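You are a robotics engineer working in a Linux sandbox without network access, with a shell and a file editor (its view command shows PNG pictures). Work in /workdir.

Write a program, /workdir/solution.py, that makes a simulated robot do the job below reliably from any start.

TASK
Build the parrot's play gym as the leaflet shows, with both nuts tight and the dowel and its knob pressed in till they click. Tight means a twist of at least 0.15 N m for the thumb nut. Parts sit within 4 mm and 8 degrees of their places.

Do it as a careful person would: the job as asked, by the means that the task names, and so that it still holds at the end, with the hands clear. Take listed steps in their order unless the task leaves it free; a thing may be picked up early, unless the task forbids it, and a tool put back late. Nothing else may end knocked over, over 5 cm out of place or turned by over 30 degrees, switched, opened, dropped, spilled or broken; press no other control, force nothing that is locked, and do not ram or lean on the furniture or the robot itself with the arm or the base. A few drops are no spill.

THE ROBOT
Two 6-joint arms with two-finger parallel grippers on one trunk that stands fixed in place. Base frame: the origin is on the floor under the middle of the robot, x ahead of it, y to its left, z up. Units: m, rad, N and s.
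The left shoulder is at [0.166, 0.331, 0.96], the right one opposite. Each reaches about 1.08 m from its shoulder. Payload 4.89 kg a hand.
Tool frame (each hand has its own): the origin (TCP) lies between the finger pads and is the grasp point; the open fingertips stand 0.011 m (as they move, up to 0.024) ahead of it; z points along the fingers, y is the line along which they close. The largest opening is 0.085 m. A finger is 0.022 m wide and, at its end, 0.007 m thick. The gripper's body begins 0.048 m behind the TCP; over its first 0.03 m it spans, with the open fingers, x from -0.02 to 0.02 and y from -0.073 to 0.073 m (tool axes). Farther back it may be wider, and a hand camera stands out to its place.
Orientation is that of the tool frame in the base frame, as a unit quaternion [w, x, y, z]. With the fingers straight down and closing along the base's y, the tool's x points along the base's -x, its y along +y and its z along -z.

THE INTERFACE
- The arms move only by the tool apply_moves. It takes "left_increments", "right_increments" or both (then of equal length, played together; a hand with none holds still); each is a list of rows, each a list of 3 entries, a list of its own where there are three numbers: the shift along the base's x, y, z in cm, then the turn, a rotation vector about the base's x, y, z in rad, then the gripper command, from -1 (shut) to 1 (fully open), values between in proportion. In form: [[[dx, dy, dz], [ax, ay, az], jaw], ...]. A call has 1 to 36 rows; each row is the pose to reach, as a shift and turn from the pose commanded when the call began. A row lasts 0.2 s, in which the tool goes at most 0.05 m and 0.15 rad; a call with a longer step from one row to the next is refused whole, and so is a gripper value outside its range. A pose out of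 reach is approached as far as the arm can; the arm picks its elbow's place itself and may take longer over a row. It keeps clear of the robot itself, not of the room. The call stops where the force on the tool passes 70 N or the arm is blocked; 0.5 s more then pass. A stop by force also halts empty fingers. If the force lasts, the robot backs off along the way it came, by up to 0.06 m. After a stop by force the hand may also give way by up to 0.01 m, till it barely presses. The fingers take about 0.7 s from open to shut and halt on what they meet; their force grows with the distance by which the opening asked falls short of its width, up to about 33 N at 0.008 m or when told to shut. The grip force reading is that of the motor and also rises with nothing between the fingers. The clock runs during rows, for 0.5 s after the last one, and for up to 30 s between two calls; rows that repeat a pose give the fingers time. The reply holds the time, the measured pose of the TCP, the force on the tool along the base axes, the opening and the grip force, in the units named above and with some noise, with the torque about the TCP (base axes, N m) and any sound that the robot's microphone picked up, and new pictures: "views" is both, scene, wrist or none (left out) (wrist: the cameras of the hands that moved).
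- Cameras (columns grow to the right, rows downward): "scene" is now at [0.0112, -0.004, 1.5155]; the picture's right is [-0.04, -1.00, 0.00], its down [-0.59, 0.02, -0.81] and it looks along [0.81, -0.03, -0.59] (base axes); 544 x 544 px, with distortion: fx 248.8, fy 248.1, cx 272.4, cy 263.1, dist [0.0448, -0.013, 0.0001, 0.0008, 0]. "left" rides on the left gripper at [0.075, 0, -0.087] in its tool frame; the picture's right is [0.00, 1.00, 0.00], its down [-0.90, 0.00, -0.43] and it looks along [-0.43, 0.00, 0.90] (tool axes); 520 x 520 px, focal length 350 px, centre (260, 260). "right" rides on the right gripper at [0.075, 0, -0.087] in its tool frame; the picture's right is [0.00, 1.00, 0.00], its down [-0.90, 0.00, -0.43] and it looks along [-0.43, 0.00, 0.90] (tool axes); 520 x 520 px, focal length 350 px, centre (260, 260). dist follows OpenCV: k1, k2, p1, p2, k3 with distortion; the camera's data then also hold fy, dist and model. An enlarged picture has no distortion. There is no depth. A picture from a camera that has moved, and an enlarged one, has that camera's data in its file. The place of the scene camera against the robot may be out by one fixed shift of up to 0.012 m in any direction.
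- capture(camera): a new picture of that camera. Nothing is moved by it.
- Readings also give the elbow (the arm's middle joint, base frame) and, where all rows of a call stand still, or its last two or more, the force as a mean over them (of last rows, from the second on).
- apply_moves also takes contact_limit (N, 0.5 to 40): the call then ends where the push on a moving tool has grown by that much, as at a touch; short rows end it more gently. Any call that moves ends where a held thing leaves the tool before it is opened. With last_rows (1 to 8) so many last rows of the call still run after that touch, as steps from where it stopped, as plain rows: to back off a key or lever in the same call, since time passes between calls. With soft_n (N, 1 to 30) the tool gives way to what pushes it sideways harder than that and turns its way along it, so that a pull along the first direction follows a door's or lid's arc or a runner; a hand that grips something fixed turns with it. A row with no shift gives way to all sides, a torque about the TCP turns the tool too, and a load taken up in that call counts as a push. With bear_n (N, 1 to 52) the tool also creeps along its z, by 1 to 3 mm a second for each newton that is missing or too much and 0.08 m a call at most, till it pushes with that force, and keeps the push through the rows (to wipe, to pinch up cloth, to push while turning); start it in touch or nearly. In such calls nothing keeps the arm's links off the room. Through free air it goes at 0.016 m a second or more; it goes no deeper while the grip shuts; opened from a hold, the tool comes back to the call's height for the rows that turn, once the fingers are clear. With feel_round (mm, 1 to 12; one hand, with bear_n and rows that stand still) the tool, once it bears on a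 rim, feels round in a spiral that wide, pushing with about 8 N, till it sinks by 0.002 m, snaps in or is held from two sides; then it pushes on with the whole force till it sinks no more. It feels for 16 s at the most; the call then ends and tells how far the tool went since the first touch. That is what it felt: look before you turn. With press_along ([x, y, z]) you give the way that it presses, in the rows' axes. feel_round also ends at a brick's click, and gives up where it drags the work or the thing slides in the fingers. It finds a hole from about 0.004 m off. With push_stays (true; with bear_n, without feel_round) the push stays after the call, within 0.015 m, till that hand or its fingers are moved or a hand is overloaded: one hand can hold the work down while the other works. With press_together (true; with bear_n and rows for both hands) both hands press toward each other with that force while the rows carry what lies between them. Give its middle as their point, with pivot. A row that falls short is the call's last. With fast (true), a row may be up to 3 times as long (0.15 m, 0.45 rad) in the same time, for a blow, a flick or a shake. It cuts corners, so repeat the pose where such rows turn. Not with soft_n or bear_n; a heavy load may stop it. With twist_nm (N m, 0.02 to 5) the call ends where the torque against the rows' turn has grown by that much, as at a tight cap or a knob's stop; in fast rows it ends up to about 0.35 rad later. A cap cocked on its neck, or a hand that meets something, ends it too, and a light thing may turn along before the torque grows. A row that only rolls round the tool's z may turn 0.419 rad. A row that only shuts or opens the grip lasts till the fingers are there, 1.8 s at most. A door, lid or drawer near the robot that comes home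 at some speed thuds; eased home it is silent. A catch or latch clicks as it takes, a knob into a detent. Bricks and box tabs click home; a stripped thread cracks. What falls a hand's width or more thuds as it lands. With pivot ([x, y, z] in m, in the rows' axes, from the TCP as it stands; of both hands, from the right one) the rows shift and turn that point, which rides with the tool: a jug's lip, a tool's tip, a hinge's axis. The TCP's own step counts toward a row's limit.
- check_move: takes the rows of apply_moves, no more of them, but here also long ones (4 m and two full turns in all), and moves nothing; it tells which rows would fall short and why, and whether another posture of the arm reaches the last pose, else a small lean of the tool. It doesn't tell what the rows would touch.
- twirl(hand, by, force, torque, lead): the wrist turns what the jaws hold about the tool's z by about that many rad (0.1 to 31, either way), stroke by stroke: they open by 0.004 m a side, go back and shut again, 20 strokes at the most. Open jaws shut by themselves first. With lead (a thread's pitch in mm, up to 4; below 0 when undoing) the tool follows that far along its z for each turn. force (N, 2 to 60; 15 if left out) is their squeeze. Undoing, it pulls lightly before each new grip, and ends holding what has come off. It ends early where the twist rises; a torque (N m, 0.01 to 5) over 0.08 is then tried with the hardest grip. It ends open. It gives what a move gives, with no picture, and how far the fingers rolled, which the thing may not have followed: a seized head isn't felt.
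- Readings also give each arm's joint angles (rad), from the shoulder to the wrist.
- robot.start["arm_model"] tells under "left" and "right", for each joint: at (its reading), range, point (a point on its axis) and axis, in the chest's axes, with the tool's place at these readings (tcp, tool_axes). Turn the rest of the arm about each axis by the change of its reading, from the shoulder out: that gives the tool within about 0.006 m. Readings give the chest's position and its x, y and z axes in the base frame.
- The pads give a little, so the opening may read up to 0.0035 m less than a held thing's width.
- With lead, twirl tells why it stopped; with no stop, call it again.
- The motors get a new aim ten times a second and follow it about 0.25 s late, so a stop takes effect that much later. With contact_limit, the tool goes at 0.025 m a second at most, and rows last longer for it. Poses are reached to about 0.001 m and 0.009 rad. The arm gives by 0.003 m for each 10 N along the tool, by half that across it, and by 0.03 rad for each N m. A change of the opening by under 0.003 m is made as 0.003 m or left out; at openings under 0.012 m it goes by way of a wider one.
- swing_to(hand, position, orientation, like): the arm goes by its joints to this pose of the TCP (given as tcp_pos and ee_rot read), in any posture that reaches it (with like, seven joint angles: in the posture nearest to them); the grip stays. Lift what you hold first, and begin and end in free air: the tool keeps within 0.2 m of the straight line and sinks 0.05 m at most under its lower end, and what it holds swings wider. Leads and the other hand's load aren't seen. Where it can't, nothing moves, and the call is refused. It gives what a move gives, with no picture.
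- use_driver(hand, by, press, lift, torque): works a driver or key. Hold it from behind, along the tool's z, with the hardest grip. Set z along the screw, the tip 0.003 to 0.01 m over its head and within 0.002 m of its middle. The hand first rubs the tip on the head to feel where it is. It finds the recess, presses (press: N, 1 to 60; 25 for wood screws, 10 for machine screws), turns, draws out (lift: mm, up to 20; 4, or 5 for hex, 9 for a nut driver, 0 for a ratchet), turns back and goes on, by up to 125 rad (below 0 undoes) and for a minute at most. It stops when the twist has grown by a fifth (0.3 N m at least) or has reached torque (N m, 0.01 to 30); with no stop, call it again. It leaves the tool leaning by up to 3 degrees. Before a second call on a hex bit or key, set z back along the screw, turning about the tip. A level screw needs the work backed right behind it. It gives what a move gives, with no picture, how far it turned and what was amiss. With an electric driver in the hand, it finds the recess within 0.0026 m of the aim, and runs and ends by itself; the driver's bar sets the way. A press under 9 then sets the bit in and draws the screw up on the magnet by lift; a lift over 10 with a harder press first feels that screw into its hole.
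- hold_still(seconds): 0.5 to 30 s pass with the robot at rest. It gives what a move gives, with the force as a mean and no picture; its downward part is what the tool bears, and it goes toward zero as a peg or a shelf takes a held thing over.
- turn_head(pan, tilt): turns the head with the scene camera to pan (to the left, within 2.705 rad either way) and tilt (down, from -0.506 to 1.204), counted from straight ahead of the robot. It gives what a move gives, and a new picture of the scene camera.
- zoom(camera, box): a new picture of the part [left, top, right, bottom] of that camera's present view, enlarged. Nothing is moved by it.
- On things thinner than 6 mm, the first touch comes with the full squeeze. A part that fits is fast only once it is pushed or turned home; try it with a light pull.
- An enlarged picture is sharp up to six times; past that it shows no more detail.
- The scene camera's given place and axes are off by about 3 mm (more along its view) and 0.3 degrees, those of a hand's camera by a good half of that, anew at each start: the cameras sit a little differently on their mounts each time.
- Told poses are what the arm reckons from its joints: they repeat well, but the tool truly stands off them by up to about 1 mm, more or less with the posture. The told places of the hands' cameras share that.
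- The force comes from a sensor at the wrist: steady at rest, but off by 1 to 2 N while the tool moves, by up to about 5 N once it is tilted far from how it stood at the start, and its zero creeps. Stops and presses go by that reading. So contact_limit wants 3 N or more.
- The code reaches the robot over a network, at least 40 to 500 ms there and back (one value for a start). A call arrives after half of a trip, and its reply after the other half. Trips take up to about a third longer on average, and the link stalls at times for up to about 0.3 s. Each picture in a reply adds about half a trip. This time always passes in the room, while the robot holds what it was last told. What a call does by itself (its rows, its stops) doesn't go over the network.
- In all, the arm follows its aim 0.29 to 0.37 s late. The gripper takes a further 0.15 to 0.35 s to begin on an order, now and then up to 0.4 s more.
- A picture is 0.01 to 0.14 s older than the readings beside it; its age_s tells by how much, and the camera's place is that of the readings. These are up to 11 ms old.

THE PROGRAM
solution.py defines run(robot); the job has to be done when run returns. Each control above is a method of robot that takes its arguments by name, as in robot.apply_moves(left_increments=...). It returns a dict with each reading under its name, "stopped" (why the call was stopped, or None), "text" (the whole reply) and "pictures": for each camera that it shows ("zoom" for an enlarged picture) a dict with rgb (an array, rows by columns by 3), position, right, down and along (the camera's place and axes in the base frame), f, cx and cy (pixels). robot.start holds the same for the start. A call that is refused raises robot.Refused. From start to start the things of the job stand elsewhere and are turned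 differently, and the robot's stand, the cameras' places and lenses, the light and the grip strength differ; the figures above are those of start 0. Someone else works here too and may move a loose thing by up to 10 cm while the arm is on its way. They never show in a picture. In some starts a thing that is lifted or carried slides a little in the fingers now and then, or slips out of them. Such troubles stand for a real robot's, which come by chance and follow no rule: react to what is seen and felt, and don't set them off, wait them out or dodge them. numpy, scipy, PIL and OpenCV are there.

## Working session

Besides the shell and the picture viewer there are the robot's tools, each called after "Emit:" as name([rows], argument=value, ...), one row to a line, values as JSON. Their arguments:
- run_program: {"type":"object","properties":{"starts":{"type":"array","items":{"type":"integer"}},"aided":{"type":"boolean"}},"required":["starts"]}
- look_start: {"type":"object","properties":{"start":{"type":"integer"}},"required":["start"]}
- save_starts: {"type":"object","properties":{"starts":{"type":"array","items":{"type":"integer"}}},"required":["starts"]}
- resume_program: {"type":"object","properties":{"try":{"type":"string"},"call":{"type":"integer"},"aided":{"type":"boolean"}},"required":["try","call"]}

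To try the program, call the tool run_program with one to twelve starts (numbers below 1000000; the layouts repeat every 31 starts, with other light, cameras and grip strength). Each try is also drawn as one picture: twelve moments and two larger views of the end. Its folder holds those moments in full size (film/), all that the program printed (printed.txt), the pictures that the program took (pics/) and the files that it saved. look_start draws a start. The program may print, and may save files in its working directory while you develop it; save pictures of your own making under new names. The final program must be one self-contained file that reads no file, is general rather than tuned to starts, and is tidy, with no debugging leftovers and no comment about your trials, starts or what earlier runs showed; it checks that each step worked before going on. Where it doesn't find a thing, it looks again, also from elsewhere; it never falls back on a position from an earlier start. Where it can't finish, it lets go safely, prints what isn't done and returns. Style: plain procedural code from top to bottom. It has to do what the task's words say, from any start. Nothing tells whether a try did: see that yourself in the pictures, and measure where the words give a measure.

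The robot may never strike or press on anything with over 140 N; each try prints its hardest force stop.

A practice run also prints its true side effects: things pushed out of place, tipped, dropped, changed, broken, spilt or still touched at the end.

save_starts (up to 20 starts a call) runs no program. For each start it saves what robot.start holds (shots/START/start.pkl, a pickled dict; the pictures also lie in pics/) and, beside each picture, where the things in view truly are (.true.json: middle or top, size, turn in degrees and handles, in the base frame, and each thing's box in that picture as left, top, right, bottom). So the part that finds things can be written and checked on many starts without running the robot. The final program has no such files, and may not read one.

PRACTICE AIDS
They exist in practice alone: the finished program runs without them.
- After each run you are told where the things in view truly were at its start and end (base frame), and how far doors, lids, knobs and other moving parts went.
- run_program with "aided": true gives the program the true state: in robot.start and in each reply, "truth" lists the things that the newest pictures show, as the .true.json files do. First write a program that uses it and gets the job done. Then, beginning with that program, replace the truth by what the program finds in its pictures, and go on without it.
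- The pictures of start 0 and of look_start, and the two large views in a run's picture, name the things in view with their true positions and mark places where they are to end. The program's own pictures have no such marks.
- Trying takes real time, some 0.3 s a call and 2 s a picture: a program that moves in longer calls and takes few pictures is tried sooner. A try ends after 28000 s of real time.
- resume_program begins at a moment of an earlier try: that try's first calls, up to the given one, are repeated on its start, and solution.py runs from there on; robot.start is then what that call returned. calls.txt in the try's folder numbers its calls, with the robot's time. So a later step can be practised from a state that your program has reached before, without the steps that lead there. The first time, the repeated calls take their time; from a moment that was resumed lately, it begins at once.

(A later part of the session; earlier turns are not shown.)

```bash
cd /workdir && cat src/50_finding.py src/60_survey.py
```

```text
# ---------------------------------------------------------------- taking pictures

TINTS = {"table": (0, 0), "wood": (0.37, -0.17), "red": (1.1, 0.07), "yellow": (0.33, -0.66), "green": (-0.3, -0.35),
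         "blue": (-0.16, 0.62), "purple": (0.52, 0.68), "orange": (0.76, -0.45),
         "grey": (0.19, 0.12)}       # log(red / green) and log(blue / green), less those of the table top


def told_pose(picture):
    axes = np.c_[picture["right"], picture["down"], picture["along"]]
    return pose(picture["position"], Rotation.from_matrix(axes).as_rotvec())


def as_view(camera, picture):
    view = dict(camera=camera, rgb=picture["rgb"], f=picture["f"], told=told_pose(picture), before=[],
                centre=np.array([picture["cx"], picture["cy"]]) - 0.5)
    view["T"] = view["told"] @ JOB["correction"][camera]
    if camera in HANDS:
        view["tool"] = view["told"] @ inverse(JOB["mount"][camera])
        pads, body = hand_shapes(in_mm(reading(camera, "opening")), False)
        view["before"] = [(pads, view["tool"], 1.2 * MM), (body, view["tool"], 1.5 * MM)]
    return view


def lens(camera, T=None):
    """The camera's whole view, without a picture; for a hand's camera, as from the tool pose T."""
    picture = JOB["lens"][camera]
    view = as_view(camera, picture)
    if camera in HANDS:
        T = tool(camera) if T is None else T
        view.update(T=T @ JOB["mount"][camera] @ JOB["correction"][camera],
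                    before=[(shape, T, grow) for shape, _, grow in view["before"]])
    return view


def look(camera, points=None, margin=0.012):
    """A picture of these points, enlarged as far as they allow."""
    whole = lens(camera)
    size = whole["rgb"].shape[0]
    if points is None:
        return as_view(camera, call("capture", camera=camera)["pictures"][camera])
    pixels, depth = project(whole, points)
    pad = margin * whole["f"] / np.median(depth)
    low, high = np.clip(pixels.min(0) - pad, 0, size), np.clip(pixels.max(0) + pad, 0, size)
    width = int(np.clip((high - low).max(), size / 5.5, size - 2))
    left, top = np.clip((low + high - width) / 2, 0, size - width).astype(int).tolist()
    return as_view(camera, call("zoom", camera=camera, box=[left, top, left + width, top + width])["pictures"]["zoom"])


def viewpoint(hand, target, distance, yaw, pitch):
    """The tool pose from which the hand's camera has the target just clear of the fingers."""
    T = pointing((0, 0, 0), yaw, pitch)
    return shifted(T, target - apply(T @ JOB["mount"][hand], distance * unit([0, -0.12, 1])))


def tints(view):
    """The index into TINTS of each pixel, and its brightness against the table's."""
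    if "tints" not in view:
        logs = np.log(blurred(view, 0.7)[0] + 4)
        values = np.dstack([logs[..., 0] - logs[..., 1], logs[..., 2] - logs[..., 1], logs.max(2)])
        green = (values[..., 0] < -0.08) & (values[..., 0] > -0.4) & (values[..., 1] < 0.03) & (values[..., 1] > -0.3)
        if green.mean() > 0.12 or view["camera"] not in JOB["table tint"]:
            JOB["table tint"][view["camera"]] = np.median(values[green], 0) if green.any() else [-0.2, -0.13, 4.55]
        values -= JOB["table tint"][view["camera"]]
        apart = np.stack([np.hypot(values[..., 0] - a, values[..., 1] - b) for a, b in TINTS.values()])
        view["tints"], view["off tint"] = (apart.argmin(0), values[..., 2]), apart.min(0)
    return view["tints"]


def painted(view, colour, within=9.0):
    """Which pixels have this colour."""
    index, light = tints(view)
    mask = index == list(TINTS).index("grey" if colour in ("white", "steel") else colour)
    mask &= view["off tint"] < within
    if colour == "white":
        return mask & (light > 0.3)
    return mask & (light > -0.75) if colour == "steel" else mask


def silhouette(view, shape, T):
    mask = np.zeros(view["rgb"].shape[:2], np.uint8)
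    for corners in shape["corners"]:
        pixels, depth = project(view, apply(T, corners))
        if depth.min() > 0.02:
            cv2.fillConvexPoly(mask, cv2.convexHull(np.round(pixels).astype(np.int32)), 1)
    return mask > 0


def colour_share(view, thing, T, others):
    """How much of the thing is in sight at this pose, and how much of that has its colour."""
    points = apply(T, 0.85 * thing["shape"]["skin"] + 0.15 * thing["shape"]["cores"])
    points = points[::1 + len(points) // 300]
    seen = in_sight(view, points, others)
    if not seen.any():
        return 0.0, 0.0
    u, v = np.round(project(view, points[seen])[0]).astype(int).T
    return seen.mean(), painted(view, thing["colour"])[v, u].mean()


# ---------------------------------------------------------------- finding things

def resting(thing, upright_only=False):
    """The ways in which the thing can lie on a level at the origin, with the turn that repeats each."""
    ways = []
    for T, period in KINDS[thing["kind"]]["rests"][:1 if upright_only else None]:
        cloud = apply(T, thing["shape"]["cloud"])
        ways.append((shifted(T, [*-(cloud.min(0) + cloud.max(0))[:2] / 2, -cloud[:, 2].min()]), period))
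    return ways


def level_under(points):
    """The height of the table, or of the board that lies on it, at these places."""
    level = np.full(np.shape(points)[:-1], JOB["table"])
    for board in (THINGS["base"], THINGS["rack"]):
        if board["T"] is not None:
            high = shapes()[board["kind"]]["high"]
            over = (np.abs(apply(inverse(board["T"]), points)[..., :2]) < high[:2]).all(-1)
            level = np.where(over, JOB["table"] + high[2], level)
    return level


def likeness(name, T, view, moves=FLAT_MOVES, trust=None):
    """Fit the thing from this pose; returns the pose and how well the picture bears it out (0 to 1)."""
    thing, others = THINGS[name], solids([name])
    others = [solid for solid in others if solid[0]["size"] > 0.06
              or np.linalg.norm(apply(solid[1], solid[0]["middle"]) - apply(T, thing["shape"]["middle"])) > 0.012]
    T, share, count = refine(thing["shape"], T, [view], moves, others, trust)
    in_view, coloured = colour_share(view, thing, T, others)
    if count < 15 or in_view < 0.2:
        return T, 0.0
    return T, share * min(1.0, coloured / KINDS[thing["kind"]]["tinted"]) * min(1.0, 0.6 + in_view)


def find_in(view, name):
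    """Search the whole view for a thing; returns its likeliest pose and likeness."""
    thing, others = THINGS[name], solids([name])
    shape, mask, upright_only = thing["shape"], painted(view, thing["colour"]), not thing["fell"]
    for other_name, known in THINGS.items():
        lies_on = not upright_only and other_name in ("base", "rack")
        if other_name != name and known["T"] is not None and not lies_on and (
                known["colour"] == thing["colour"] or known["kind"] in ("leaflet", "cup", "nut")):
            mask = mask & ~(cv2.dilate(silhouette(view, known["shape"], known["T"]).astype(np.uint8), np.ones((7, 7))) > 0)
    mask = cv2.morphologyEx(mask.astype(np.uint8), cv2.MORPH_OPEN, np.ones((3, 3)))
    count, blobs, stats, _ = cv2.connectedComponentsWithStats(cv2.morphologyEx(mask, cv2.MORPH_CLOSE, np.ones((5, 5))))
    best = (None, 0.0)
    for blob in 1 + np.argsort(-stats[1:, 4])[:8]:
        pixels = np.argwhere(blobs == blob)[:, ::-1]
        level = level_under(on_level(view, pixels.mean(0), JOB["table"] + 0.025))
        for rest, period in resting(thing, upright_only):
            spots = on_level(view, pixels, level + apply(rest, shape["middle"])[2])
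            middle = (spots.min(0) + spots.max(0)) / 2
            scale = view["f"] / project(view, middle)[1]
            if not on_table(middle) or len(pixels) < 0.12 * KINDS[thing["kind"]]["area"] * (scale * MM) ** 2:
                continue
            extent = np.ptp(spots, axis=0)[:2] / 2
            spans = np.minimum(np.abs(extent.max() - shape["size"]) + 0.15 * shape["size"] + 0.008, 0.2) * np.ones(2)
            step = float(np.clip(shape["size"] / 25, 1.5 * MM, 4 * MM))
            yaws = np.arange(0, period, np.degrees(2 * step / shape["size"])) if period else [0]
            guesses = [pose([*middle[:2], level]) @ spin(Z, yaw) @ rest for yaw in yaws]
            for T in search(shape, guesses, view, MOVES[:2], spans, step, others):
                T = refine(shape, T, [view], FLAT_MOVES, others, reaches=(2 * step / MM, step / MM))[0]
                best = max(best, likeness(name, T, view), key=lambda found: found[1])
    return best


def on_table(point, margin=0.0):
    return cv2.pointPolygonTest(JOB["table outline"], (float(point[0]), float(point[1])), True) > margin


# ---------------------------------------------------------------- the first look round

def add_thing(name, kind_name, colour, shape=None, **more):
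    THINGS[name] = dict(kind=kind_name, colour=colour, shape=shape or shapes()[kind_name], T=None, last=None,
                        hand=None, on="rack" if name in RACK_PLACES else None, fell=False, done=False, **more)


def set_up(robot):
    JOB.clear()
    THINGS.clear()
    start = robot.start
    JOB.update({"robot": robot, "reading": start, "lens": start["pictures"], "table": TABLE_GUESS, "table tint": {},
                "correction": {camera: np.eye(4) for camera in CAMERAS}, "right end": -2.0, "clicked": False,
                "free force": {}})
    JOB["aim"] = {hand: tool(hand) for hand in HANDS}
    JOB["jaw"] = {hand: FULL_OPENING for hand in HANDS}
    JOB["mount"] = {hand: inverse(tool(hand)) @ told_pose(start["pictures"][hand]) for hand in HANDS}
    add_thing("base", "base", "wood")
    for name, kind_name, colour, seat, mates, entry in leaflet_steps():
        add_thing(name, kind_name, colour, seat=pose((seat + BASE_TOP * Z) * MM), mates=mates, entry=entry * MM,
                  stop=STOPS.get(kind_name, 0) * MM)
    add_thing("rack", "rack", "wood", loaded_rack())


def largest_patch(mask):
    """The corners of the convex hull of the mask's largest patch, or None."""
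    mask = cv2.morphologyEx(mask.astype(np.uint8), cv2.MORPH_OPEN, np.ones((3, 3)))
    patches = cv2.findContours(mask, cv2.RETR_EXTERNAL, cv2.CHAIN_APPROX_SIMPLE)[0]
    return cv2.convexHull(max(patches, key=cv2.contourArea)) if patches else None


def find_table():
    """Find the table top's outline; returns a view of all of it."""
    view = look("scene", box((0.5, 1.4), (-0.8, 0.8), [JOB["table"]]))
    top = painted(view, "table", 0.12) & (tints(view)[1] > -0.7)
    hull = largest_patch(cv2.morphologyEx(top.astype(np.uint8), cv2.MORPH_CLOSE, np.ones((5, 5))))
    if hull is None:
        raise Mishap("no table is in sight")
    JOB["table outline"] = on_level(view, hull[:, 0], JOB["table"])[:, :2].astype(np.float32)
    JOB["right end"] = JOB["table outline"][:, 1].min() - 0.15
    return view


def find_leaflet(view):
    """Enter the leaflet, and the room behind it where its stand is, as a thing to keep clear of."""
    corners = project(view, np.c_[JOB["table outline"], np.full(len(JOB["table outline"]), JOB["table"])])[0]
    over_table = cv2.fillConvexPoly(np.zeros(view["rgb"].shape[:2], np.uint8), corners.astype(np.int32), 1)
    paper = painted(view, "white") & (cv2.erode(over_table, np.ones((11, 11))) > 0)
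    hull = largest_patch(cv2.morphologyEx(paper.astype(np.uint8), cv2.MORPH_CLOSE, np.ones((7, 7))))
    if hull is None or cv2.contourArea(hull) < 300:
        return
    spots = on_level(view, hull[:, 0], JOB["table"])
    feet = np.array([spots[(spots @ [2, s, 0]).argmin()] for s in (1, -1)])
    across = unit(feet[1] - feet[0])
    back = np.cross(across, Z)
    T = frame(back, across, Z, feet.mean(0))
    half = np.linalg.norm(feet[1] - feet[0]) / MM / 2 + 8
    add_thing("leaflet", "leaflet", "white", make_shape(
        [slab([(-6, 0), (-6, 8), (150, 275), (260, 275), (260, 0)], (-half, half), [0, 2, 1])], spacing=50, mesh=15))
    THINGS["leaflet"]["T"] = T


def table_tiles():
    """Enlarged scene pictures that cover the table between them."""
    low, high = JOB["table outline"].min(0), JOB["table outline"].max(0)
    for y in np.linspace(low[1] + 0.24, high[1] - 0.24, 3):
        yield look("scene", box((low[0], high[0] - 0.15), (y - 0.24, y + 0.24), [JOB["table"]]))


def find_board(name, overview):
    """Find the base or the rack, first roughly and then in an enlarged picture."""
    board = THINGS[name]
    for view in itertools.chain([overview], table_tiles()):
        T = find_in(view, name)[0]
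        if T is not None:
            close = look("scene", apply(T, box((-0.14, 0.14), (-0.18, 0.18), (0, 0.15 if name == "rack" else 0))))
            T, score = find_in(close, name)
            if score > 0.3:
                board["T"] = T
                return close
    raise Mishap(f"the {name} is not to be seen")


def loaded_rack():
    """The rack and all that stands in it as one shape."""
    return make_shape([corners / MM for corners in shapes()["rack"]["corners"]]
                      + [corners / MM + [*place, RACK_TOP] for name, place in RACK_PLACES.items()
                         if THINGS[name]["on"] == "rack" for corners in THINGS[name]["shape"]["corners"]], spacing=4, mesh=10)


def calibrate(views):
    """Fit the base's pose and the cameras' true seats to pictures of the base from several sides."""
    base, others = THINGS["base"], solids(["base"])
    base_moves = MOVES[[0, 1, 2, 5]]
    seat_trust = {camera: [10 * MM if camera == "scene" else 2 * MM] * 3 + [0.005] * 3 for camera in CAMERAS}
    trust = np.r_[[0.1] * 4, np.ravel([seat_trust[camera] for camera in CAMERAS]), [0.3 * MM] * 3 * len(views)]
    amounts, start = np.zeros(len(trust)), base["T"]
    for reach in (4, 2.5, 1.5, 1, 0.7, 0.5):
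        terms = []
        for k, view in enumerate(views):
            seat, own = 4 + 6 * CAMERAS.index(view["camera"]), 22 + 3 * k
            axes = np.kron(np.eye(2), view["T"][:3, :3].T)
            if reach == 4:
                edges = outline(base["shape"], view["base"], view, others)
            else:
                edges = outline(base["shape"], base["T"], view, others)
            offsets, sure, slack = edge_terms(view, edges, reach)
            rates = np.zeros((len(offsets), len(trust)))
            rates[:, :4] = edge_rates(view, edges, base_moves, start[:3, 3])
            rates[:, seat:seat + 6] = -edge_rates(view, edges, axes, view["T"][:3, 3])
            rates[:, own:own + 3] = -edge_rates(view, edges, MOVES[:3], start[:3, 3])
            if reach == 4:
                offsets = offsets + rates[:, :4] @ [*(view["base"] - start)[:3, 3], turn_between(start, view["base"])[2]]
            terms.append((rates, offsets, sure * (0.02 if view["camera"] == "scene" else 0.2), slack * (10 if reach == 4 else 1)))
        amounts += robust_step(*map(np.concatenate, zip(*terms)), trust, amounts)[0]
        base["T"] = moved(start, base_moves, amounts[:4], start[:3, 3])
        for k, camera in enumerate(CAMERAS):
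            JOB["correction"][camera] = pose(amounts[4 + 6 * k:7 + 6 * k], amounts[7 + 6 * k:10 + 6 * k])
        for k, view in enumerate(views):
            view["T"] = shifted(view["told"] @ JOB["correction"][view["camera"]], amounts[22 + 3 * k:25 + 3 * k])
    JOB["table"] = base["T"][2, 3]


def view_base(hand):
    """Pictures of the base's near part, with the hand turned several ways."""
    side, base, views = 1 if hand == "left" else -1, THINGS["base"], []
    for yaw, pitch, distance in ((-60, 0, 0.26), (30, 10, 0.2), (130, -25, 0.26), (-20, 15, 0.16)):
        target = apply(base["T"], np.array([-40, 60 * side, BASE_TOP]) * MM)
        bearing = np.degrees(np.arctan2(target[1] - 0.42 * side, target[0] - 0.06))
        for farther in (0, 0.04, 0.08, 0.12, 0.18):
            T = drawn_in(hand, viewpoint(hand, target, distance + farther, bearing + yaw * side, pitch))
            if in_reach(hand, T) and hand_room(hand, T, FULL_OPENING, solids(), 0.04) >= 0.04 and route(hand, T):
                travel(hand, T)
                view = look(hand)
                T = search(base["shape"], [base["T"]], view, FLAT_MOVES, [0.024, 0.024, 0.004], 2 * MM, solids(["base"]))
                if T:
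                    view["base"], share, _ = refine(base["shape"], T[0], [view], MOVES[[0, 1, 2, 5]], solids(["base"]),
                                                    reaches=(4, 2.5, 1.5, 1))
                    views += [view] * bool(share > 0.4)
                break
    if len(views) < 2:
        raise Mishap(f"the {hand} hand's camera does not make out the base")
    return views


def survey():
    """Find the table, the boards and the parts, and learn how the cameras truly sit."""
    for hand in HANDS:
        above = shifted(tool(hand), Z * max(0.0, PARKED[hand][2, 3] - tool(hand)[2, 3]))
        glide(hand, line(tool(hand), above) + sweep(hand, above, PARKED[hand]))
    JOB["lens"] = dict(JOB["lens"], scene=call("turn_head", pan=0.0, tilt=0.72)["pictures"]["scene"])
    overview = find_table()
    find_leaflet(overview)
    base_view = find_board("base", overview)
    base_view["base"] = THINGS["base"]["T"]
    rack_view = find_board("rack", overview)
    calibrate([base_view] + view_base("right") + view_base("left"))
    park("left")
    for view in (overview, rack_view):
        view["T"] = view["told"] @ JOB["correction"]["scene"]
    find_table()
    find_leaflet(overview)
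    rack = THINGS["rack"]
    rack["T"] = None
    rack.update(T=find_in(rack_view, "rack")[0], shape=shapes()["rack"])
    for name, place in RACK_PLACES.items():
        THINGS[name]["T"] = rack["T"] @ pose(np.array([*place, RACK_TOP]) * MM)
    find_loose_parts()


def find_loose_parts():
    tiles = list(table_tiles())
    for name in sorted(THINGS, key=lambda name: THINGS[name]["kind"] == "nut"):
        if THINGS[name]["T"] is None:
            T, score = max((find_in(view, name) for view in tiles), key=lambda found: found[1])
            if score > FOUND:
                THINGS[name]["T"] = T
    nuts = [THINGS["left nut"], THINGS["right nut"]]
    if all(nut["T"] is not None for nut in nuts) and nuts[0]["T"][1, 3] < nuts[1]["T"][1, 3]:
        nuts[0]["T"], nuts[1]["T"] = nuts[1]["T"], nuts[0]["T"]
```

```bash
cd /workdir && cat src/75_looking.py src/80_handling.py src/90_job.py
```

```text
# ---------------------------------------------------------------- looking again

def sight(view, name):
    """Measure a thing anew about where it is believed to stand; False if it isn't there."""
    thing = THINGS[name]
    moves = MOVES[:2] if len(KINDS[thing["kind"]]["turns"]) == ROUND and lean(thing["T"]) % 179 < 5 else FLAT_MOVES
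    starts = search(thing["shape"], [thing["T"]], view, moves, (0.006, 0.006, 0.003), MM, solids([name]))
    T, score = max((likeness(name, T, view, moves) for T in [thing["T"]] + starts), key=lambda found: found[1])
    if score > FOUND and thing["on"] == "rack":
        settle("rack", shifted(THINGS["rack"]["T"], apply(T, (0, 0, 0)) - thing["T"][:3, 3]))
    if score > FOUND:
        thing["T"] = T
    return score > FOUND


def vantage(hand, target, distance):
    """Tool poses from which the hand's camera has the target in sight, steepest view first."""
    others, found = solids(), []
    for yaw, pitch in itertools.product(range(-180, 180, 30), (-45, -25, 0, 20)):
        T = viewpoint(hand, target, distance, yaw, pitch)
        cost = pose_costs(hand, T, 0.0)
        if cost < np.inf and in_sight(lens(hand, T), target[None] + 0.01 * Z, others)[0]:
            found.append((cost + abs(pitch + 25) / 25, T))
    return (T for _, T in sorted(found, key=lambda pair: pair[0])
            if hand_room(hand, T, FULL_OPENING, others, 0.025) >= 0.025)


def look_at(target, distance):
    """A hand's picture of a place, or None if neither hand can get one."""
    for hand in sorted(HANDS, key=lambda hand: (hand == "left") != (target[1] > 0)):
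        for T in itertools.islice(vantage(hand, target, distance), 3) if held_by(hand) is None else ():
            park(other(hand))
            if route(hand, T):
                travel(hand, T)
                return look(hand)
    return None


def hidden_places(name):
    """Places on the table to search from above: first the last known one, then what the head can't see."""
    low, high = JOB["table outline"].min(0) + 0.05, JOB["table outline"].max(0) - 0.05
    spots = box(np.arange(low[0], min(high[0], 1.16), 0.02), np.arange(low[1], high[1], 0.02), [0])
    spots[:, 2] = level_under(spots) + 0.012
    others = solids([name])
    spots = spots[[all(near_depth(shape, T, spot[None], MM) > 0 for shape, T, _ in others) for spot in spots]]
    worth = np.where(in_sight(lens("scene"), spots, others), 0.03, 1.0)
    if THINGS[name]["last"] is not None:
        worth *= 1 + 20 * np.exp(-np.linalg.norm(spots[:, :2] - THINGS[name]["last"][:2, 3], axis=1) / 0.08)
    near = np.linalg.norm(spots[:, None, :2] - spots[:, :2], axis=2) < 0.11
    for _ in range(14):
        best = (near @ worth).argmax()
        yield spots[best]
        worth[near[best]] *= 0.01


def locate(name, places=14):
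    """Search for a part with the head's camera, then from above with the hands'; False if it isn't found."""
    thing = THINGS[name]
    thing.update(last=thing["last"] if thing["T"] is None else thing["T"], T=None, on=None, done=False)
    for hand in HANDS:
        park(hand)
    T, score = max((find_in(view, name) for view in table_tiles()), key=lambda found: found[1])
    for spot in itertools.islice(hidden_places(name), places):
        if score > 1.4 * FOUND:
            break
        view = look_at(spot if score < 0.5 * FOUND else apply(T, thing["shape"]["middle"]), 0.3)
        T, score = find_in(view, name) if view else (T, 0.0)
        if score > FOUND:
            break
    if score > FOUND:
        thing["T"] = T
    return score > FOUND


def locate_board(name):
    """Find the base or the rack again, with all that stands on it."""
    for hand in HANDS:
        park(hand)
    board, riders = THINGS[name], [thing for thing in THINGS.values() if thing["on"] == name]
    places = [inverse(board["T"]) @ thing["T"] for thing in riders]
    before = board["T"]
    for thing in riders + [board]:
        thing["T"] = None
    try:
        board["shape"] = loaded_rack() if name == "rack" else board["shape"]
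        find_board(name, find_table())
    finally:
        board.update(shape=shapes()[name], T=before if board["T"] is None else board["T"])
        for thing, place in zip(riders, places):
            thing["T"] = board["T"] @ place


def fit_in_hand(view, name):
    """See how the part sits between the pads: as it was taken, slid down, or swung round as well."""
    thing, others = THINGS[name], solids()
    start, closing = view["tool"] @ thing["in_hand"], view["tool"][:3, 1]
    up = unit(Z - closing * closing[2])
    moves = np.kron(np.eye(2), [np.cross(closing, up), up, closing])[[0, 1, 5, 2, 3, 4]]

    def best_fit(guesses, trust):
        fits = [refine(thing["shape"], T, [view], moves, others, trust) for T in guesses]
        return max([(share * count / (count + 5), T) for T, share, count in fits] + [(0.0, start)], key=lambda fit: fit[0])

    lowered = [shifted(start, -up * drop) for drop in np.arange(0.002, 0.032, 0.0025)]
    fits = [best_fit([start], (1.2 * MM, 0.2 * MM, 0.003, 0.7 * MM, 0.003, 0.003)),
            best_fit(lowered, (0.5 * MM, 2 * MM, 0.002, 0.7 * MM, 0.003, 0.003))]
    if max(share for share, _ in fits) < 0.85:
        swung = [turned(T, closing * angle, view["tool"][:3, 3])
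                 for T in [start] + lowered[1::3] for angle in np.radians(np.arange(-45, 46, 3))]
        fits.append(best_fit(search(thing["shape"], swung, view, moves[:2], (0.006, 0.004), MM, others, 8),
                             (4 * MM, 4 * MM, 0.05, 0.7 * MM, 0.02, 0.02)))
    JOB["fits"] = fits
    share, T = fits[np.argmax([share - doubt for (share, _), doubt in zip(fits, (0, 0.06, 0.17))])]
    thing.update(T=T, in_hand=inverse(view["tool"]) @ T)
    return share


def fit_base(view, held=()):
    """Measure the base anew if enough of it is in the view; False if it isn't where it was."""
    base, others = THINGS["base"], solids(["base"]) + list(held)
    T, share, count = refine(base["shape"], base["T"], [view], FLAT_MOVES, others, (3 * MM, 3 * MM, 0.01),
                             (4, 2.5, 1.5, 0.8, 0.5))
    if count >= 60 and share > 0.4:
        settle("base", T)
    return count < 60 or share > 0.4


def fit_mate(view, name, held=()):
    """Measure how a built-in part leans. Only the dowel can do so by much, and only its tip shows how."""
    thing, others = THINGS[name], solids([name]) + list(held)
    foot, tip = apply(thing["T"], [0 * Z, thing["shape"]["high"] * Z])
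    if name == "dowel" and not in_sight(view, tip + box((-0.008, 0.008), (-0.008, 0.008), [0]), others).all():
        return
    across = unit(np.cross(Z, foot - view["T"][:3, 3]))
    moves = np.array([[*np.cross(foot - apply(thing["T"], thing["shape"]["middle"]), axis), *axis]
                      for axis in (across, np.cross(across, Z))] + [[*across, 0, 0, 0]])
    leans, give = ((0, -2, 2, -3, 3, -4, 4), 0.03) if name == "dowel" else ((0,), 0.008)
    upright = seat_pose(name) if name == "dowel" else thing["T"]
    fits = [refine(thing["shape"], turned(upright, across * np.radians(angle), foot), [view], moves, others,
                   (0.0007, give, 0.4 * MM), (3, 1.5, 1, 0.7, 0.5)) for angle in leans]
    T, share, count = max(fits, key=lambda fit: fit[1] - 0.015 * lean(fit[0]))
    if count >= 20 and share > 0.35:
        thing["T"] = T


def inspect(view, name):
    """Measure how a part sits at its seat; True if it is home, False if it is askew or isn't there."""
    thing = THINGS[name]
    fit_base(view)
    trust = (0.7 * MM, 0.7 * MM, 2 * MM, 0.02, 0.02, 0.03)
    heights = np.arange(0, thing["entry"] + 0.006, 0.003)
    fits = [likeness(name, seat_pose(name, height), view, MOVES, trust) for height in heights]
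    JOB["fits"] = fits
    T, score = max(fits, key=lambda fit: fit[1] + 0.05 * (fit is fits[0]))
    home = score > FOUND and abs(T[2, 3] - seat_pose(name)[2, 3]) < 2.8 * MM
    if score > FOUND:
        thing.update(T=seat_pose(name) if home else T, on="base")
    else:
        thing.update(T=None, on=None, fell=True)
    return home


# ---------------------------------------------------------------- taking and placing

def feel_along(hand, poses, limit):
    """Run through poses until the tool meets something; True if it did."""
    return play(hand, poses, contact_limit=limit) is not None


def take(name, plan):
    """Pick the part up; False if it has to be planned for anew."""
    hand, thing, source = plan["hand"], THINGS[name], plan["source"]
    JOB["jaw"][hand] = min(plan["width"] + source["gap"], JOB["jaw"][hand])
    travel(hand, plan["hover"])
    view = look(hand)
    if not sight(view, name):
        return find_again(view, name)
    change = thing["T"] @ inverse(source["T"])
    at, hover = change @ plan["take"], change @ plan["hover"]
    if gap_between(at, plan["take"]) > 0.04:
        if not in_reach(hand, at) or access(hand, dict(source, T=thing["T"], others=solids([name])), at, plan["width"])[0] is None:
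            return False
    JOB["jaw"][hand] = plan["width"] + source["gap"]
    glide(hand, line(tool(hand), hover) + [hover] * 2)
    if not feel_along(hand, line(hover, at, 0.005) + [at], 7):
        set_jaw(hand, 0.0)
    width = float(reading(hand, "opening"))
    if JOB["jaw"][hand] > 0 or not -0.004 < width - plan["width"] < source["gap"] - FINGER_GAP + 0.002:
        set_jaw(hand, plan["width"] + source["gap"])
        go_straight(hand, hover)
        raise Mishap(f"the fingers did not get hold of the {name}")
    gripped = change @ (source["gripped"] if width < plan["width"] + 0.002 else source["T"])
    relabel = inverse(source["gripped"]) @ plan["take"] @ inverse(plan["leave"]) @ plan["target"]["T"]
    thing.update(hand=hand, on=None, width=width, in_hand=inverse(tool(hand)) @ gripped @ relabel)
    if feel_along(hand, line(at, shifted(at, Z * source["lift"]), 0.004), 18):
        raise Mishap(f"the {name} does not come up")
    return True


def find_again(view, name):
    """After a part was not where it had been: search for it, and return False to have it planned for anew."""
    thing = THINGS[name]
    if thing["on"] == "rack":
        locate_board("rack")
        if sight(look("scene", apply(thing["T"], thing["shape"]["cloud"]), 0.03), name):
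            return False
    T, score = find_in(view, name)
    if score > 1.4 * FOUND:
        thing.update(T=T, on=None)
    elif not locate(name):
        raise Mishap(f"the {name} is nowhere to be seen")
    return False


def size_up(hand, name, built_in):
    """Measure the held part, and what it is to go onto, in one picture."""
    thing, view = THINGS[name], look(hand)
    fit_in_hand(view, name)
    held = [(thing["shape"], thing["T"], MM)]
    if built_in and not fit_base(view, held):
        raise Mishap("the base is not where it was")
    for mate in thing["mates"] if built_in else ():
        fit_mate(view, mate, held)


def line_up(hand, name, goal, height, built_in):
    """Carry the part to a height over its goal, with a look on the way in case it has slid down."""
    thing = THINGS[name]
    travel(hand, drawn_in(hand, goal(height + SLIDE) @ inverse(thing["in_hand"])))
    size_up(hand, name, built_in)
    for _ in range(3):
        T = goal(height) @ inverse(thing["in_hand"])
        if not in_reach(hand, shifted(T, -0.003 * T[:3, 2])):
            raise Mishap(f"the {name} has shifted too far in the fingers")
        over = shifted(T, Z * max(0.0, tool(hand)[2, 3] - T[2, 3]) / 2)
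        if feel_along(hand, line(tool(hand), over, 0.005) + line(over, T, 0.005) + [T], 6):
            go_straight(hand, shifted(tool(hand), Z * 0.015))
        size_up(hand, name, built_in)
        cloud = thing["shape"]["cloud"]
        if np.linalg.norm(apply(goal(height), cloud) - apply(thing["T"], cloud), axis=1).max() < 2 * MM:
            return
    raise Mishap(f"the {name} cannot be lined up")


def lower(hand, name, goal, top, entry, limit):
    """Lower the part towards its goal until it meets something; returns how far it stays short."""
    thing, heights, height = THINGS[name], [top, top], top
    while height > -4 * MM:
        height -= 1.3 * MM if height < 6 * MM or -5 * MM < height - entry < 3 * MM else 3.5 * MM
        heights.append(height)
    feel_along(hand, [goal(height) @ inverse(thing["in_hand"]) for height in heights], limit)
    return thing["T"][2, 3] - goal(0.0)[2, 3]


def let_go(hand, name):
    """Open the fingers and draw the hand away from the part."""
    thing = THINGS[name]
    thing.update(hand=None, last=thing["T"])
    opening = thing["width"] + FINGER_GAP
    set_jaw(hand, opening)
    away = way_out(hand, tool(hand), opening, [(thing["shape"], thing["T"], 0.0)], solids([name]))[0]
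    go_straight(hand, shifted(tool(hand), -0.05 * tool(hand)[:3, 2]) if away is None else away, 0.012)


def lay_down(hand, name, T):
    """Put the part down at a resting pose."""
    thing = THINGS[name]

    def goal(height):
        return shifted(T, Z * height)

    line_up(hand, name, goal, HOVER, False)
    lower(hand, name, goal, HOVER, 0.0, 3.5)
    let_go(hand, name)
    thing["T"] = T


# ---------------------------------------------------------------- the job

def advance(name):
    """Bring the part one stage nearer to its seat; True once it is there."""
    thing = THINGS[name]
    if thing["hand"] is None:
        if thing["T"] is None and not locate(name):
            raise Mishap(f"the {name} is nowhere to be seen")
        plan = plan_move(name, solids([name]))
        if plan is None:
            raise Mishap(f"there is no grip that brings the {name} to its place")
        if not take(name, plan):
            return False
        if not plan["final"]:
            lay_down(plan["hand"], name, plan["target"]["T"])
            return False
    return insert(thing["hand"], name)


def fetch_early(name):
    """Bring a loose part nearer if the growing gym would bar the way to it."""
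    thing = THINGS[name]
    for _ in range(4):
        try:
            plan = not thing["on"] and (thing["T"] is not None or locate(name)) and plan_early(name)
            if not plan:
                return
            if take(name, plan):
                lay_down(plan["hand"], name, plan["target"]["T"])
                return
        except Mishap as mishap:
            print(mishap)


def build_in(name):
    """Keep at a part until it is built in; False if mishaps keep that from it."""
    mishaps = 0
    for _ in range(10):
        try:
            if advance(name):
                THINGS[name]["done"] = True
                return True
        except Mishap as mishap:
            print(mishap)
            mishaps += 1
            if mishaps > 3:
                break
            hand = THINGS[name]["hand"]
            if hand:
                go_straight(hand, shifted(tool(hand), Z * max(0.0, THINGS[name]["entry"] + HOVER - short_of_seat(name))))
    return False


def run(robot):
    set_up(robot)
    survey()
    for name, *_ in leaflet_steps():
        build_in(name)
```

```bash
cd /workdir && cat src/70_planning.py src/85_fitting.py
```

```text
# ---------------------------------------------------------------- choosing grips

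@functools.lru_cache(maxsize=None)
def grips(kind_name):
    """The ways to hold a kind of part: tool poses in the part's frame, their widths and their costs."""
    shape, found = shapes()[kind_name], []
    aside = 2 if kind_name == "nut" else 7           # a nut's knurled rim creeps off the edge of a pad
    offsets = np.array(list(itertools.product((0, -aside, aside), [0], (3.5, 5, 7, 11, 17))))
    pad = box(np.arange(-10, 11, 2.5), (1, -1), -np.arange(1, 37, 2.5))
    for point, closing, width, extra in KINDS[kind_name]["pinches"]:
        down = unit(closing * closing[2] - Z)
        for angle in range(-180, 180, 10):
            start = frame(np.cross(closing, down), closing, down, np.array(point) * MM) @ spin(Y, angle)
            touch, bite = [depth_outside(shape, apply(start, (offsets[:, None] + pad * [1, y, 1]).reshape(-1, 3) * MM))
                           .min(1).reshape(len(offsets), -1) < 0 for y in (width / 2 - 0.4, width / 2 + 0.9)]
            for offset, touched in zip(offsets[~bite.any(1)], touch[~bite.any(1)]):
                if touched.sum() >= 4:
                    spread = np.sqrt(pad[touched][:, [0, 2]].var(0).sum())
                    found.append((start @ pose(offset * MM - Z * reach_of_tips(width * MM)), width * MM,
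                                  extra + 4 / (spread + 0.5) + 0.03 * abs(offset[0]) + 1.5 / offset[2]))
    return [np.array(column) for column in zip(*found)]


def pose_costs(hand, at, lift):
    """How awkward tool poses are, from which the tool must also rise by lift; inf where out of reach."""
    stance = posture(hand, at)
    stretch = np.maximum(stance["stretch"], posture(hand, shifted(at, Z * lift))["stretch"])
    tilt = np.degrees(np.arccos(np.clip(-at[..., 2, 2], -1, 1)))
    cost = ((tilt / 50) ** 2 + np.maximum(0, stretch - 0.775) / 0.04 + 0.15 * np.abs(stance["roll"])
            + 0.8 * np.maximum(0, at[..., 2, 0]))
    return np.where((stretch < MAX_STRETCH - 0.002) & (tilt < 76), cost, np.inf)


def foreseen(name):
    """All that stands about, and what will stand at its seat by the time that this part's turn comes."""
    earlier = [part for part in ORDER[:ORDER.index(name)] if not THINGS[part]["done"]]
    return solids([name]) + [(THINGS[part]["shape"], seat_pose(part), 0.0) for part in earlier]


def site(name, T, lift, others, skew=0):
    """A pose among other solids at which the part is to be taken or left, with a first cost of each grip and turn.

    With a skew (degrees) the fingers come down that far askew, and turn the part as they close."""
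    thing = THINGS[name]
    held, widths, _ = grips(thing["kind"])
    gripped = turned(T, Z * np.radians(skew), apply(T, thing["shape"]["middle"]))
    at = (gripped @ KINDS[thing["kind"]]["turns"])[None] @ held[:, None]
    gap = FINGER_GAP + 0.6 * MM * abs(skew)
    lowest = (at[..., 2, 3] + reach_of_tips(widths)[:, None] * at[..., 2, 2] - 0.011 * np.abs(at[..., 2, 0])
              - ((widths[:, None] + gap) / 2 + 0.007) * np.abs(at[..., 2, 1]))
    floor = apply(T, thing["shape"]["cloud"])[:, 2].min()
    if thing["kind"] in ("perch", "rung"):
        floor = level_under(at[..., :3, 3] + 0.02 * at[..., :3, 2])
    over_floor = (lowest - floor) / MM
    usable = (over_floor > 1.5) & (at[..., 2, 2] < -0.2)
    costs = {hand: np.full(usable.shape, np.inf) for hand in HANDS}
    for hand in HANDS:
        costs[hand][usable] = (pose_costs(hand, at[usable], lift) + 0.5 * np.maximum(0, 2.5 - over_floor[usable])
                               + abs(skew) / 15)
    return dict(name=name, T=T, gripped=gripped, gap=gap, lift=lift, others=others, at=at, costs=costs, hovers={})


def way_out(hand, at, opening, part, others, spare=AMPLE_ROOM):
    """A clear way for the open hand from the part: the pose where it ends and its clearance."""
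    best = (None, 0.0)
    for way in (-at[:3, 2], unit(Z - at[:3, 2]), Z):
        least = spare
        for distance in np.arange(0.012, 0.2, 0.012):
            U = shifted(at, way * distance)
            least = hand_room(hand, U, opening, others, least) if in_reach(hand, U) else 0.0
            if least <= best[1] or min(room(shape, U, part, 2 * MM) for shape in hand_shapes(in_mm(opening))) < 2 * MM:
                break
            if distance > 0.03 and all(hand_room(hand, U, o, part + others, 0.01) >= 0.01 for o in (0.0, opening)):
                best = U, least
                break
        if best[1] >= spare:
            break
    return best


def access(hand, place, at, width):
    """For the tool pose at which a part is held at a site: where the empty hand hovers, and the least clearance."""
    opening, others = width + place["gap"], place["others"]
    part = [(THINGS[place["name"]]["shape"], place["T"], 0.0)]
    if min(room(hand_shapes(in_mm(o))[1], at, part, 2 * MM) for o in (width, opening)) < 2 * MM:
        return None, 0.0
    spare = hand_room(hand, at, opening, others, AMPLE_ROOM)
    for height in np.linspace(0, place["lift"], int(place["lift"] / 0.015) + 2):
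        if spare > LEAST_ROOM:
            spare = hand_room(hand, shifted(at, Z * height), width, others, spare)
    return way_out(hand, at, opening, part, others, spare) if spare > LEAST_ROOM else (None, 0.0)


def check_site(place, hand, grip, turn):
    """Add to a first cost what the lack of room makes of it."""
    hover, spare = access(hand, place, place["at"][grip, turn], grips(THINGS[place["name"]]["kind"])[1][grip])
    place["hovers"][hand, grip, turn] = hover
    place["costs"][hand][grip, turn] += (AMPLE_ROOM - spare) / (3 * MM) if spare > LEAST_ROOM else np.inf


def totals(source, target):
    own = grips(THINGS[source["name"]]["kind"])[2]
    return np.array([own + source["costs"][hand].min(1) + target["costs"][hand].min(1) for hand in HANDS])


def choose_grip(source, target, patience=8000):
    """The best hand and grip to bring the part from one site to the other, or None."""
    _, widths, own = grips(THINGS[source["name"]]["kind"])
    total, best = totals(source, target), None
    for count in range(patience):
        side, grip = np.unravel_index(total.argmin(), total.shape)
        if total[side, grip] >= (best["cost"] - 0.01 * count if best else np.inf):
            break
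        hand = HANDS[side]
        keys = [(hand, grip, place["costs"][hand][grip].argmin()) for place in (source, target)]
        unchecked = [(place, key) for place, key in zip((source, target), keys) if key not in place["hovers"]]
        if unchecked:
            check_site(unchecked[-1][0], *unchecked[-1][1])
            total[side, grip] = own[grip] + source["costs"][hand][grip].min() + target["costs"][hand][grip].min()
        else:
            best = dict(hand=hand, cost=total[side, grip], width=widths[grip], source=source, target=target,
                        hover=source["hovers"][keys[0]], take=source["at"][keys[0][1:]],
                        leave=target["at"][keys[1][1:]])
    return best


def free_spots(name, others, count):
    """Roomy places on the table or on the bare base, where both hands can get at a part."""
    spots = box(np.arange(0.6, 0.95, 0.025), np.arange(-0.35, 0.36, 0.025), [0])
    spots[:, 2] = level_under(spots)
    spare = np.array([cv2.pointPolygonTest(JOB["table outline"], tuple(spot[:2]), True) - 0.03 for spot in spots])
    for shape, T, _ in others:
        rim = cv2.convexHull(apply(T, shape["cloud"])[:, :2].astype(np.float32))
        apart = np.array([-cv2.pointPolygonTest(rim, tuple(spot[:2]), True) for spot in spots])
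        spare = np.minimum(spare, np.abs(apart) if shape is shapes()["base"] else apart)
    base = THINGS["base"]
    if THINGS[name]["shape"]["size"] < 0.05:
        holes = apply(base["T"], base["shape"]["points"][base["shape"]["owner"] < 0])
        spare = np.minimum(spare, np.linalg.norm(spots[:, None, :2] - holes[:, :2], axis=2).min(1) + 0.005)
    spare[np.linalg.norm(apply(inverse(base["T"]), spots)[:, None, :2] / MM - CUP_HOLES, axis=2).min(1) < 25] = 0
    far = np.hypot(spots[:, 0] - 0.06, np.abs(spots[:, 1]) + 0.42)
    worth, chosen = np.where(spare > 0.022, np.minimum(spare, 0.045) - 0.12 * far, -np.inf), []
    while len(chosen) < count and worth.max() > -np.inf:
        chosen.append(spots[worth.argmax()])
        worth[np.linalg.norm(spots - chosen[-1], axis=1) < 0.06] = -np.inf
    return chosen


def rest_sites(name):
    """Sites at which the part can be laid down for a while."""
    thing, others = THINGS[name], foreseen(name)
    if name == "perch":
        for y in (-0.02, 0.01, -0.06):
            T = THINGS["base"]["T"] @ pose((-0.07, y, BASE_TOP * MM)) @ spin(Z, 90)
            if room(thing["shape"], shifted(T, Z * 0.006), others, 0.005) >= 0.005:
                yield site(name, T, LIFT_OFF, others)
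    ways = resting(thing)[thing["kind"] in ("post", "side", "dowel"):]
    for spot, (rest, period) in itertools.product(free_spots(name, others, 6), ways):
        for yaw in np.arange(0, period or 1, 30):
            T = pose(spot) @ spin(Z, yaw) @ rest
            feet = apply(T, thing["shape"]["cloud"])
            steady = (level_under(feet) == spot[2]).all() and all(on_table(p, 0.03) for p in feet[::1 + len(feet) // 40])
            if steady and room(thing["shape"], shifted(T, Z * 0.008), others, 0.007) >= 0.007:
                yield site(name, T, LIFT_OFF, others)


def seat_pose(name, height=0.0):
    """Where the part belongs, raised by a height, going by how the base and its mates truly stand."""
    thing, base = THINGS[name], THINGS["base"]["T"]
    T = base @ shifted(thing["seat"], Z * height)
    mates = [THINGS[mate] for mate in thing["mates"]]
    if not mates or not all(mate["done"] for mate in mates):
        return T
    anchors = [(thing["seat"][0, 3], mate["seat"][1, 3], thing["seat"][2, 3] + height) for mate in mates]
    found = np.array([apply(mate["T"] @ inverse(mate["seat"]), anchor) for mate, anchor in zip(mates, anchors)])
    yaw = np.degrees(np.arctan2(*(found[0] - found[-1])[1::-1])) - 90 if len(mates) > 1 else heading(T)
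    return pose([*found.mean(0)[:2], T[2, 3]]) @ spin(Z, yaw)


def plan_detour(name, source, seat, best=None):
    """A plan that lays the part down where a better grip can be had, if that beats the best so far."""
    bounds = [(totals(source, rest).min() + totals(rest, seat).min(), rest) for rest in rest_sites(name)]
    for bound, rest in sorted(bounds, key=lambda pair: pair[0])[:25]:
        if bound >= (best["cost"] - (not best["final"]) if best else np.inf):
            break
        first = choose_grip(source, rest, 800)
        second = first and choose_grip(rest, seat, 800)
        if second and (best is None or first["cost"] + second["cost"] < best["cost"]):
            best = dict(first, final=False, cost=first["cost"] + second["cost"])
    return best


def seat_site(name):
    """The part's seat as a site; a nut's grip has to leave the arm a good swing clockwise."""
    seat = site(name, seat_pose(name), THINGS[name]["entry"] + HOVER, foreseen(name))
    for costs in seat["costs"].values() if THINGS[name]["kind"] == "nut" else ():
        ahead = np.cumprod([np.roll(costs < np.inf, k, axis=1) for k in range(8)], axis=0).sum(0)
        costs[:] = np.where(ahead > 3, costs + 0.25 * (8 - ahead), np.inf)
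    return seat


def plan_move(name, others, straight=True):
    """How to fetch the part from among these solids to its seat, or else to a place from where that can be done."""
    thing = THINGS[name]
    lift = thing["entry"] + HOVER if thing["on"] else LIFT_OFF
    source, seat = site(name, thing["T"], lift, others), seat_site(name)
    best = choose_grip(source, seat) if straight else None
    best = best and dict(best, final=True)
    if best is None or best["cost"] > AWKWARD:
        best = plan_detour(name, source, seat, best)
    for skew in (15, -15, 30, -30, 45, -45) if best is None and not thing["on"] else ():
        askew = site(name, thing["T"], lift, others, skew)
        if room(thing["shape"], shifted(askew["gripped"], Z * 3 * MM), others, 2 * MM) >= 2 * MM:
            best = plan_detour(name, askew, seat, best)
    return best


def plan_early(name):
    """A plan to bring the part nearer now, if the parts that go in before it would stand in the way; else None."""
    later = plan_move(name, foreseen(name))
    if later and later["cost"] < AWKWARD:
        return None
    now = plan_move(name, solids([name]), straight=False)
    return now if now and (later is None or now["cost"] + 2 < later["cost"]) else None


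# ---------------------------------------------------------------- building in

def short_of_seat(name):
    return THINGS[name]["T"][2, 3] - seat_pose(name)[2, 3]


def bear_down(hand, force, **options):
    """Push straight down with this force."""
    play(hand, [JOB["aim"][hand]] * 7, bear_n=force, press_along=[0, 0, -1], **options)


def ease_off(hand):
    """Take the push off again: the arm's aim has crept on beyond the tool while it pushed."""
    for _ in range(5):
        push = reading(hand, "wrist_force")[2] - JOB["free force"][hand]
        if push > 14:
            bear_down(hand, 6)
        elif push > 2:
            play(hand, [shifted(JOB["aim"][hand], Z * push * 0.5 * MM)] * 2)
    JOB["aim"][hand] = tool(hand)


def press_home(hand, forces):
    """Push down ever harder until a click is heard."""
    for force in forces:
        if not JOB["clicked"]:
            bear_down(hand, force)
    ease_off(hand)


def press_top(name):
    """Press on the part's top with the shut fingertips, held as upright as the reach allows."""
    thing, others = THINGS[name], solids([name, *THINGS[name]["mates"]])
    top = apply(thing["T"], thing["shape"]["high"] * Z)
    ways = [(hand, pointing(top, yaw, pitch) @ pose(-Z * reach_of_tips(0.0)))
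            for hand in HANDS for yaw in range(-180, 180, 15) for pitch in range(0, 35, 4)]
    for hand, T in sorted(ways, key=lambda way: pose_costs(*way, 0.02) + 40 * way[1][2, 2]):
        if pose_costs(hand, T, 0.02) < np.inf and hand_room(hand, shifted(T, -0.012 * Z), 0.0, others, 0.004) >= 0.004:
            set_jaw(hand, 0.0)
            travel(hand, shifted(T, 0.02 * Z))
            feel_along(hand, line(tool(hand), shifted(T, -0.01 * Z), 0.002), 5)
            press_home(hand, (25, 40, 52))
            go_straight(hand, shifted(T, 0.02 * Z))
            return


def swing_limits(hand, name, T, opening):
    """How far (rad) the tool can swing about the nut's axis from the pose T, clockwise and back."""
    others, axis, limits = solids([name]), seat_pose(name)[:3, 3], []
    for way in (-1, 1):
        angle = 0.0
        while angle < 2.0:
            U = turned(T, way * (angle + 0.06) * Z, axis)
            if posture(hand, U)["stretch"] > MAX_STRETCH - 0.008 or hand_room(hand, U, opening, others, 2 * MM) < LEAST_ROOM:
                break
            angle += 0.06
        limits.append(way * angle)
    return limits


def arc(T, axis, start, end, step=0.12):
    return [turned(T, angle * Z, axis) for angle in np.linspace(start, end, int(abs(end - start) / step) + 2)[1:]]


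def tighten(hand, name):
    """Run the held nut down its stud, stroke by stroke, until it bears a twist; ends with the fingers open."""
    thing, opening = THINGS[name], THINGS[name]["width"] + FINGER_GAP
    axis, T = seat_pose(name)[:3, 3], tool(hand)
    grip = shifted(T, -Z * max(0.0, short_of_seat(name) - 2 * MM))
    end, start = swing_limits(hand, name, grip, opening)
    angle, turns = 0.0, 0.0
    for _ in range(int(10 * 2 * np.pi / (start - end)) if start - end > 0.3 else 0):
        stopped = play(hand, arc(T, axis, angle, end), twist_nm=NUT_TWIST)
        reached = turn_between(T, tool(hand))[2]
        if stopped:
            reached -= 0.1
            play(hand, arc(T, axis, reached + 0.1, reached, 0.03) + [turned(T, reached * Z, axis)] * 2)
        twist = reading(hand, "wrist_torque")[2]
        turns += (angle - reached) / (2 * np.pi)
        thing.update(hand=None, T=seat_pose(name, max(0.0, thing["stop"] - turns * MM)))
        set_jaw(hand, opening)
        if stopped and twist - reading(hand, "wrist_torque")[2] > NUT_TWIST - 0.03:
            return
        T, angle = grip, start
        glide(hand, arc(T, axis, reached, start))
        set_jaw(hand, 0.0)
        thing.update(hand=hand, in_hand=inverse(tool(hand)) @ thing["T"])
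        check_hold(hand)
    raise Mishap(f"the {name} does not get tight")


def thread_on(hand, name):
    """Find the dowel's tip with the held part's bore, trying round about if need be; False if it isn't found."""
    thing = THINGS[name]
    heights = thing["entry"] - np.arange(-3 * MM, min(12 * MM, thing["entry"] - thing["stop"]), 1.3 * MM)
    for offset in [0 * X, *lathe([(3 * MM, 0)], 6)]:
        poses = [shifted(seat_pose(name, height), offset) @ inverse(thing["in_hand"]) for height in heights]
        if feel_along(hand, line(tool(hand), poses[0], 0.003) + poses, 5):
            bear_down(hand, 8)
            ease_off(hand)
        if short_of_seat(name) < thing["entry"] - 4 * MM:
            return True
        go_straight(hand, shifted(tool(hand), Z * 0.005))
    return False


def work_in(hand, name):
    """Lower the lined-up part to its seat, feeling for the way in if it is held up; False if it stays out."""
    thing = THINGS[name]
    enough, top, threaded = thing["stop"] + 1.5 * MM, thing["entry"] + HOVER, "dowel" in thing["mates"]
    if threaded:
        if not thread_on(hand, name):
            return False
        THINGS["dowel"]["T"], top = seat_pose("dowel"), short_of_seat(name)      # the part draws the dowel upright
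    lower(hand, name, functools.partial(seat_pose, name), top, thing["entry"], 5)
    if short_of_seat(name) > enough:
        bear_down(hand, 10)
    if short_of_seat(name) > enough and not threaded:
        bear_down(hand, 12, feel_round=4)
    ease_off(hand)
    return short_of_seat(name) < max(enough, thing["entry"] - 5 * MM)


def press_dowel(hand):
    """Press the held dowel home; hard only if the fingers have room to slide down to its collar."""
    thing, T = THINGS["dowel"], tool(hand)
    fingertips = apply(T, hand_shapes(in_mm(thing["width"]))[0]["cloud"])[:, 2].min()
    low = shifted(T, Z * (seat_pose("dowel")[2, 3] + 0.004 - fingertips))
    backed = in_reach(hand, low) and hand_room(hand, low, thing["width"], solids(), LEAST_ROOM) >= LEAST_ROOM
    press_home(hand, (18, 30, 42, 52) if backed else (16,))


def insert(hand, name):
    """Bring the held part to its seat and make it fast; True if it is seen to be home."""
    thing, goal = THINGS[name], functools.partial(seat_pose, name)
    JOB["clicked"] = False
    line_up(hand, name, goal, thing["entry"] + HOVER, True)
    if not work_in(hand, name):
        raise Mishap(f"the {name} does not go in")
    if thing["kind"] == "nut":
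        tighten(hand, name)
    if thing["kind"] == "dowel":
        press_dowel(hand)
    thing["T"] = seat_pose(name, max(0.0, short_of_seat(name)))
    let_go(hand, name)
    if thing["kind"] in ("dowel", "knob") and not JOB["clicked"]:
        press_top(name)
        hand = next(hand for hand in HANDS if gap_between(tool(hand), PARKED[hand]) > 0.5)
    return inspect(look(hand), name)
```

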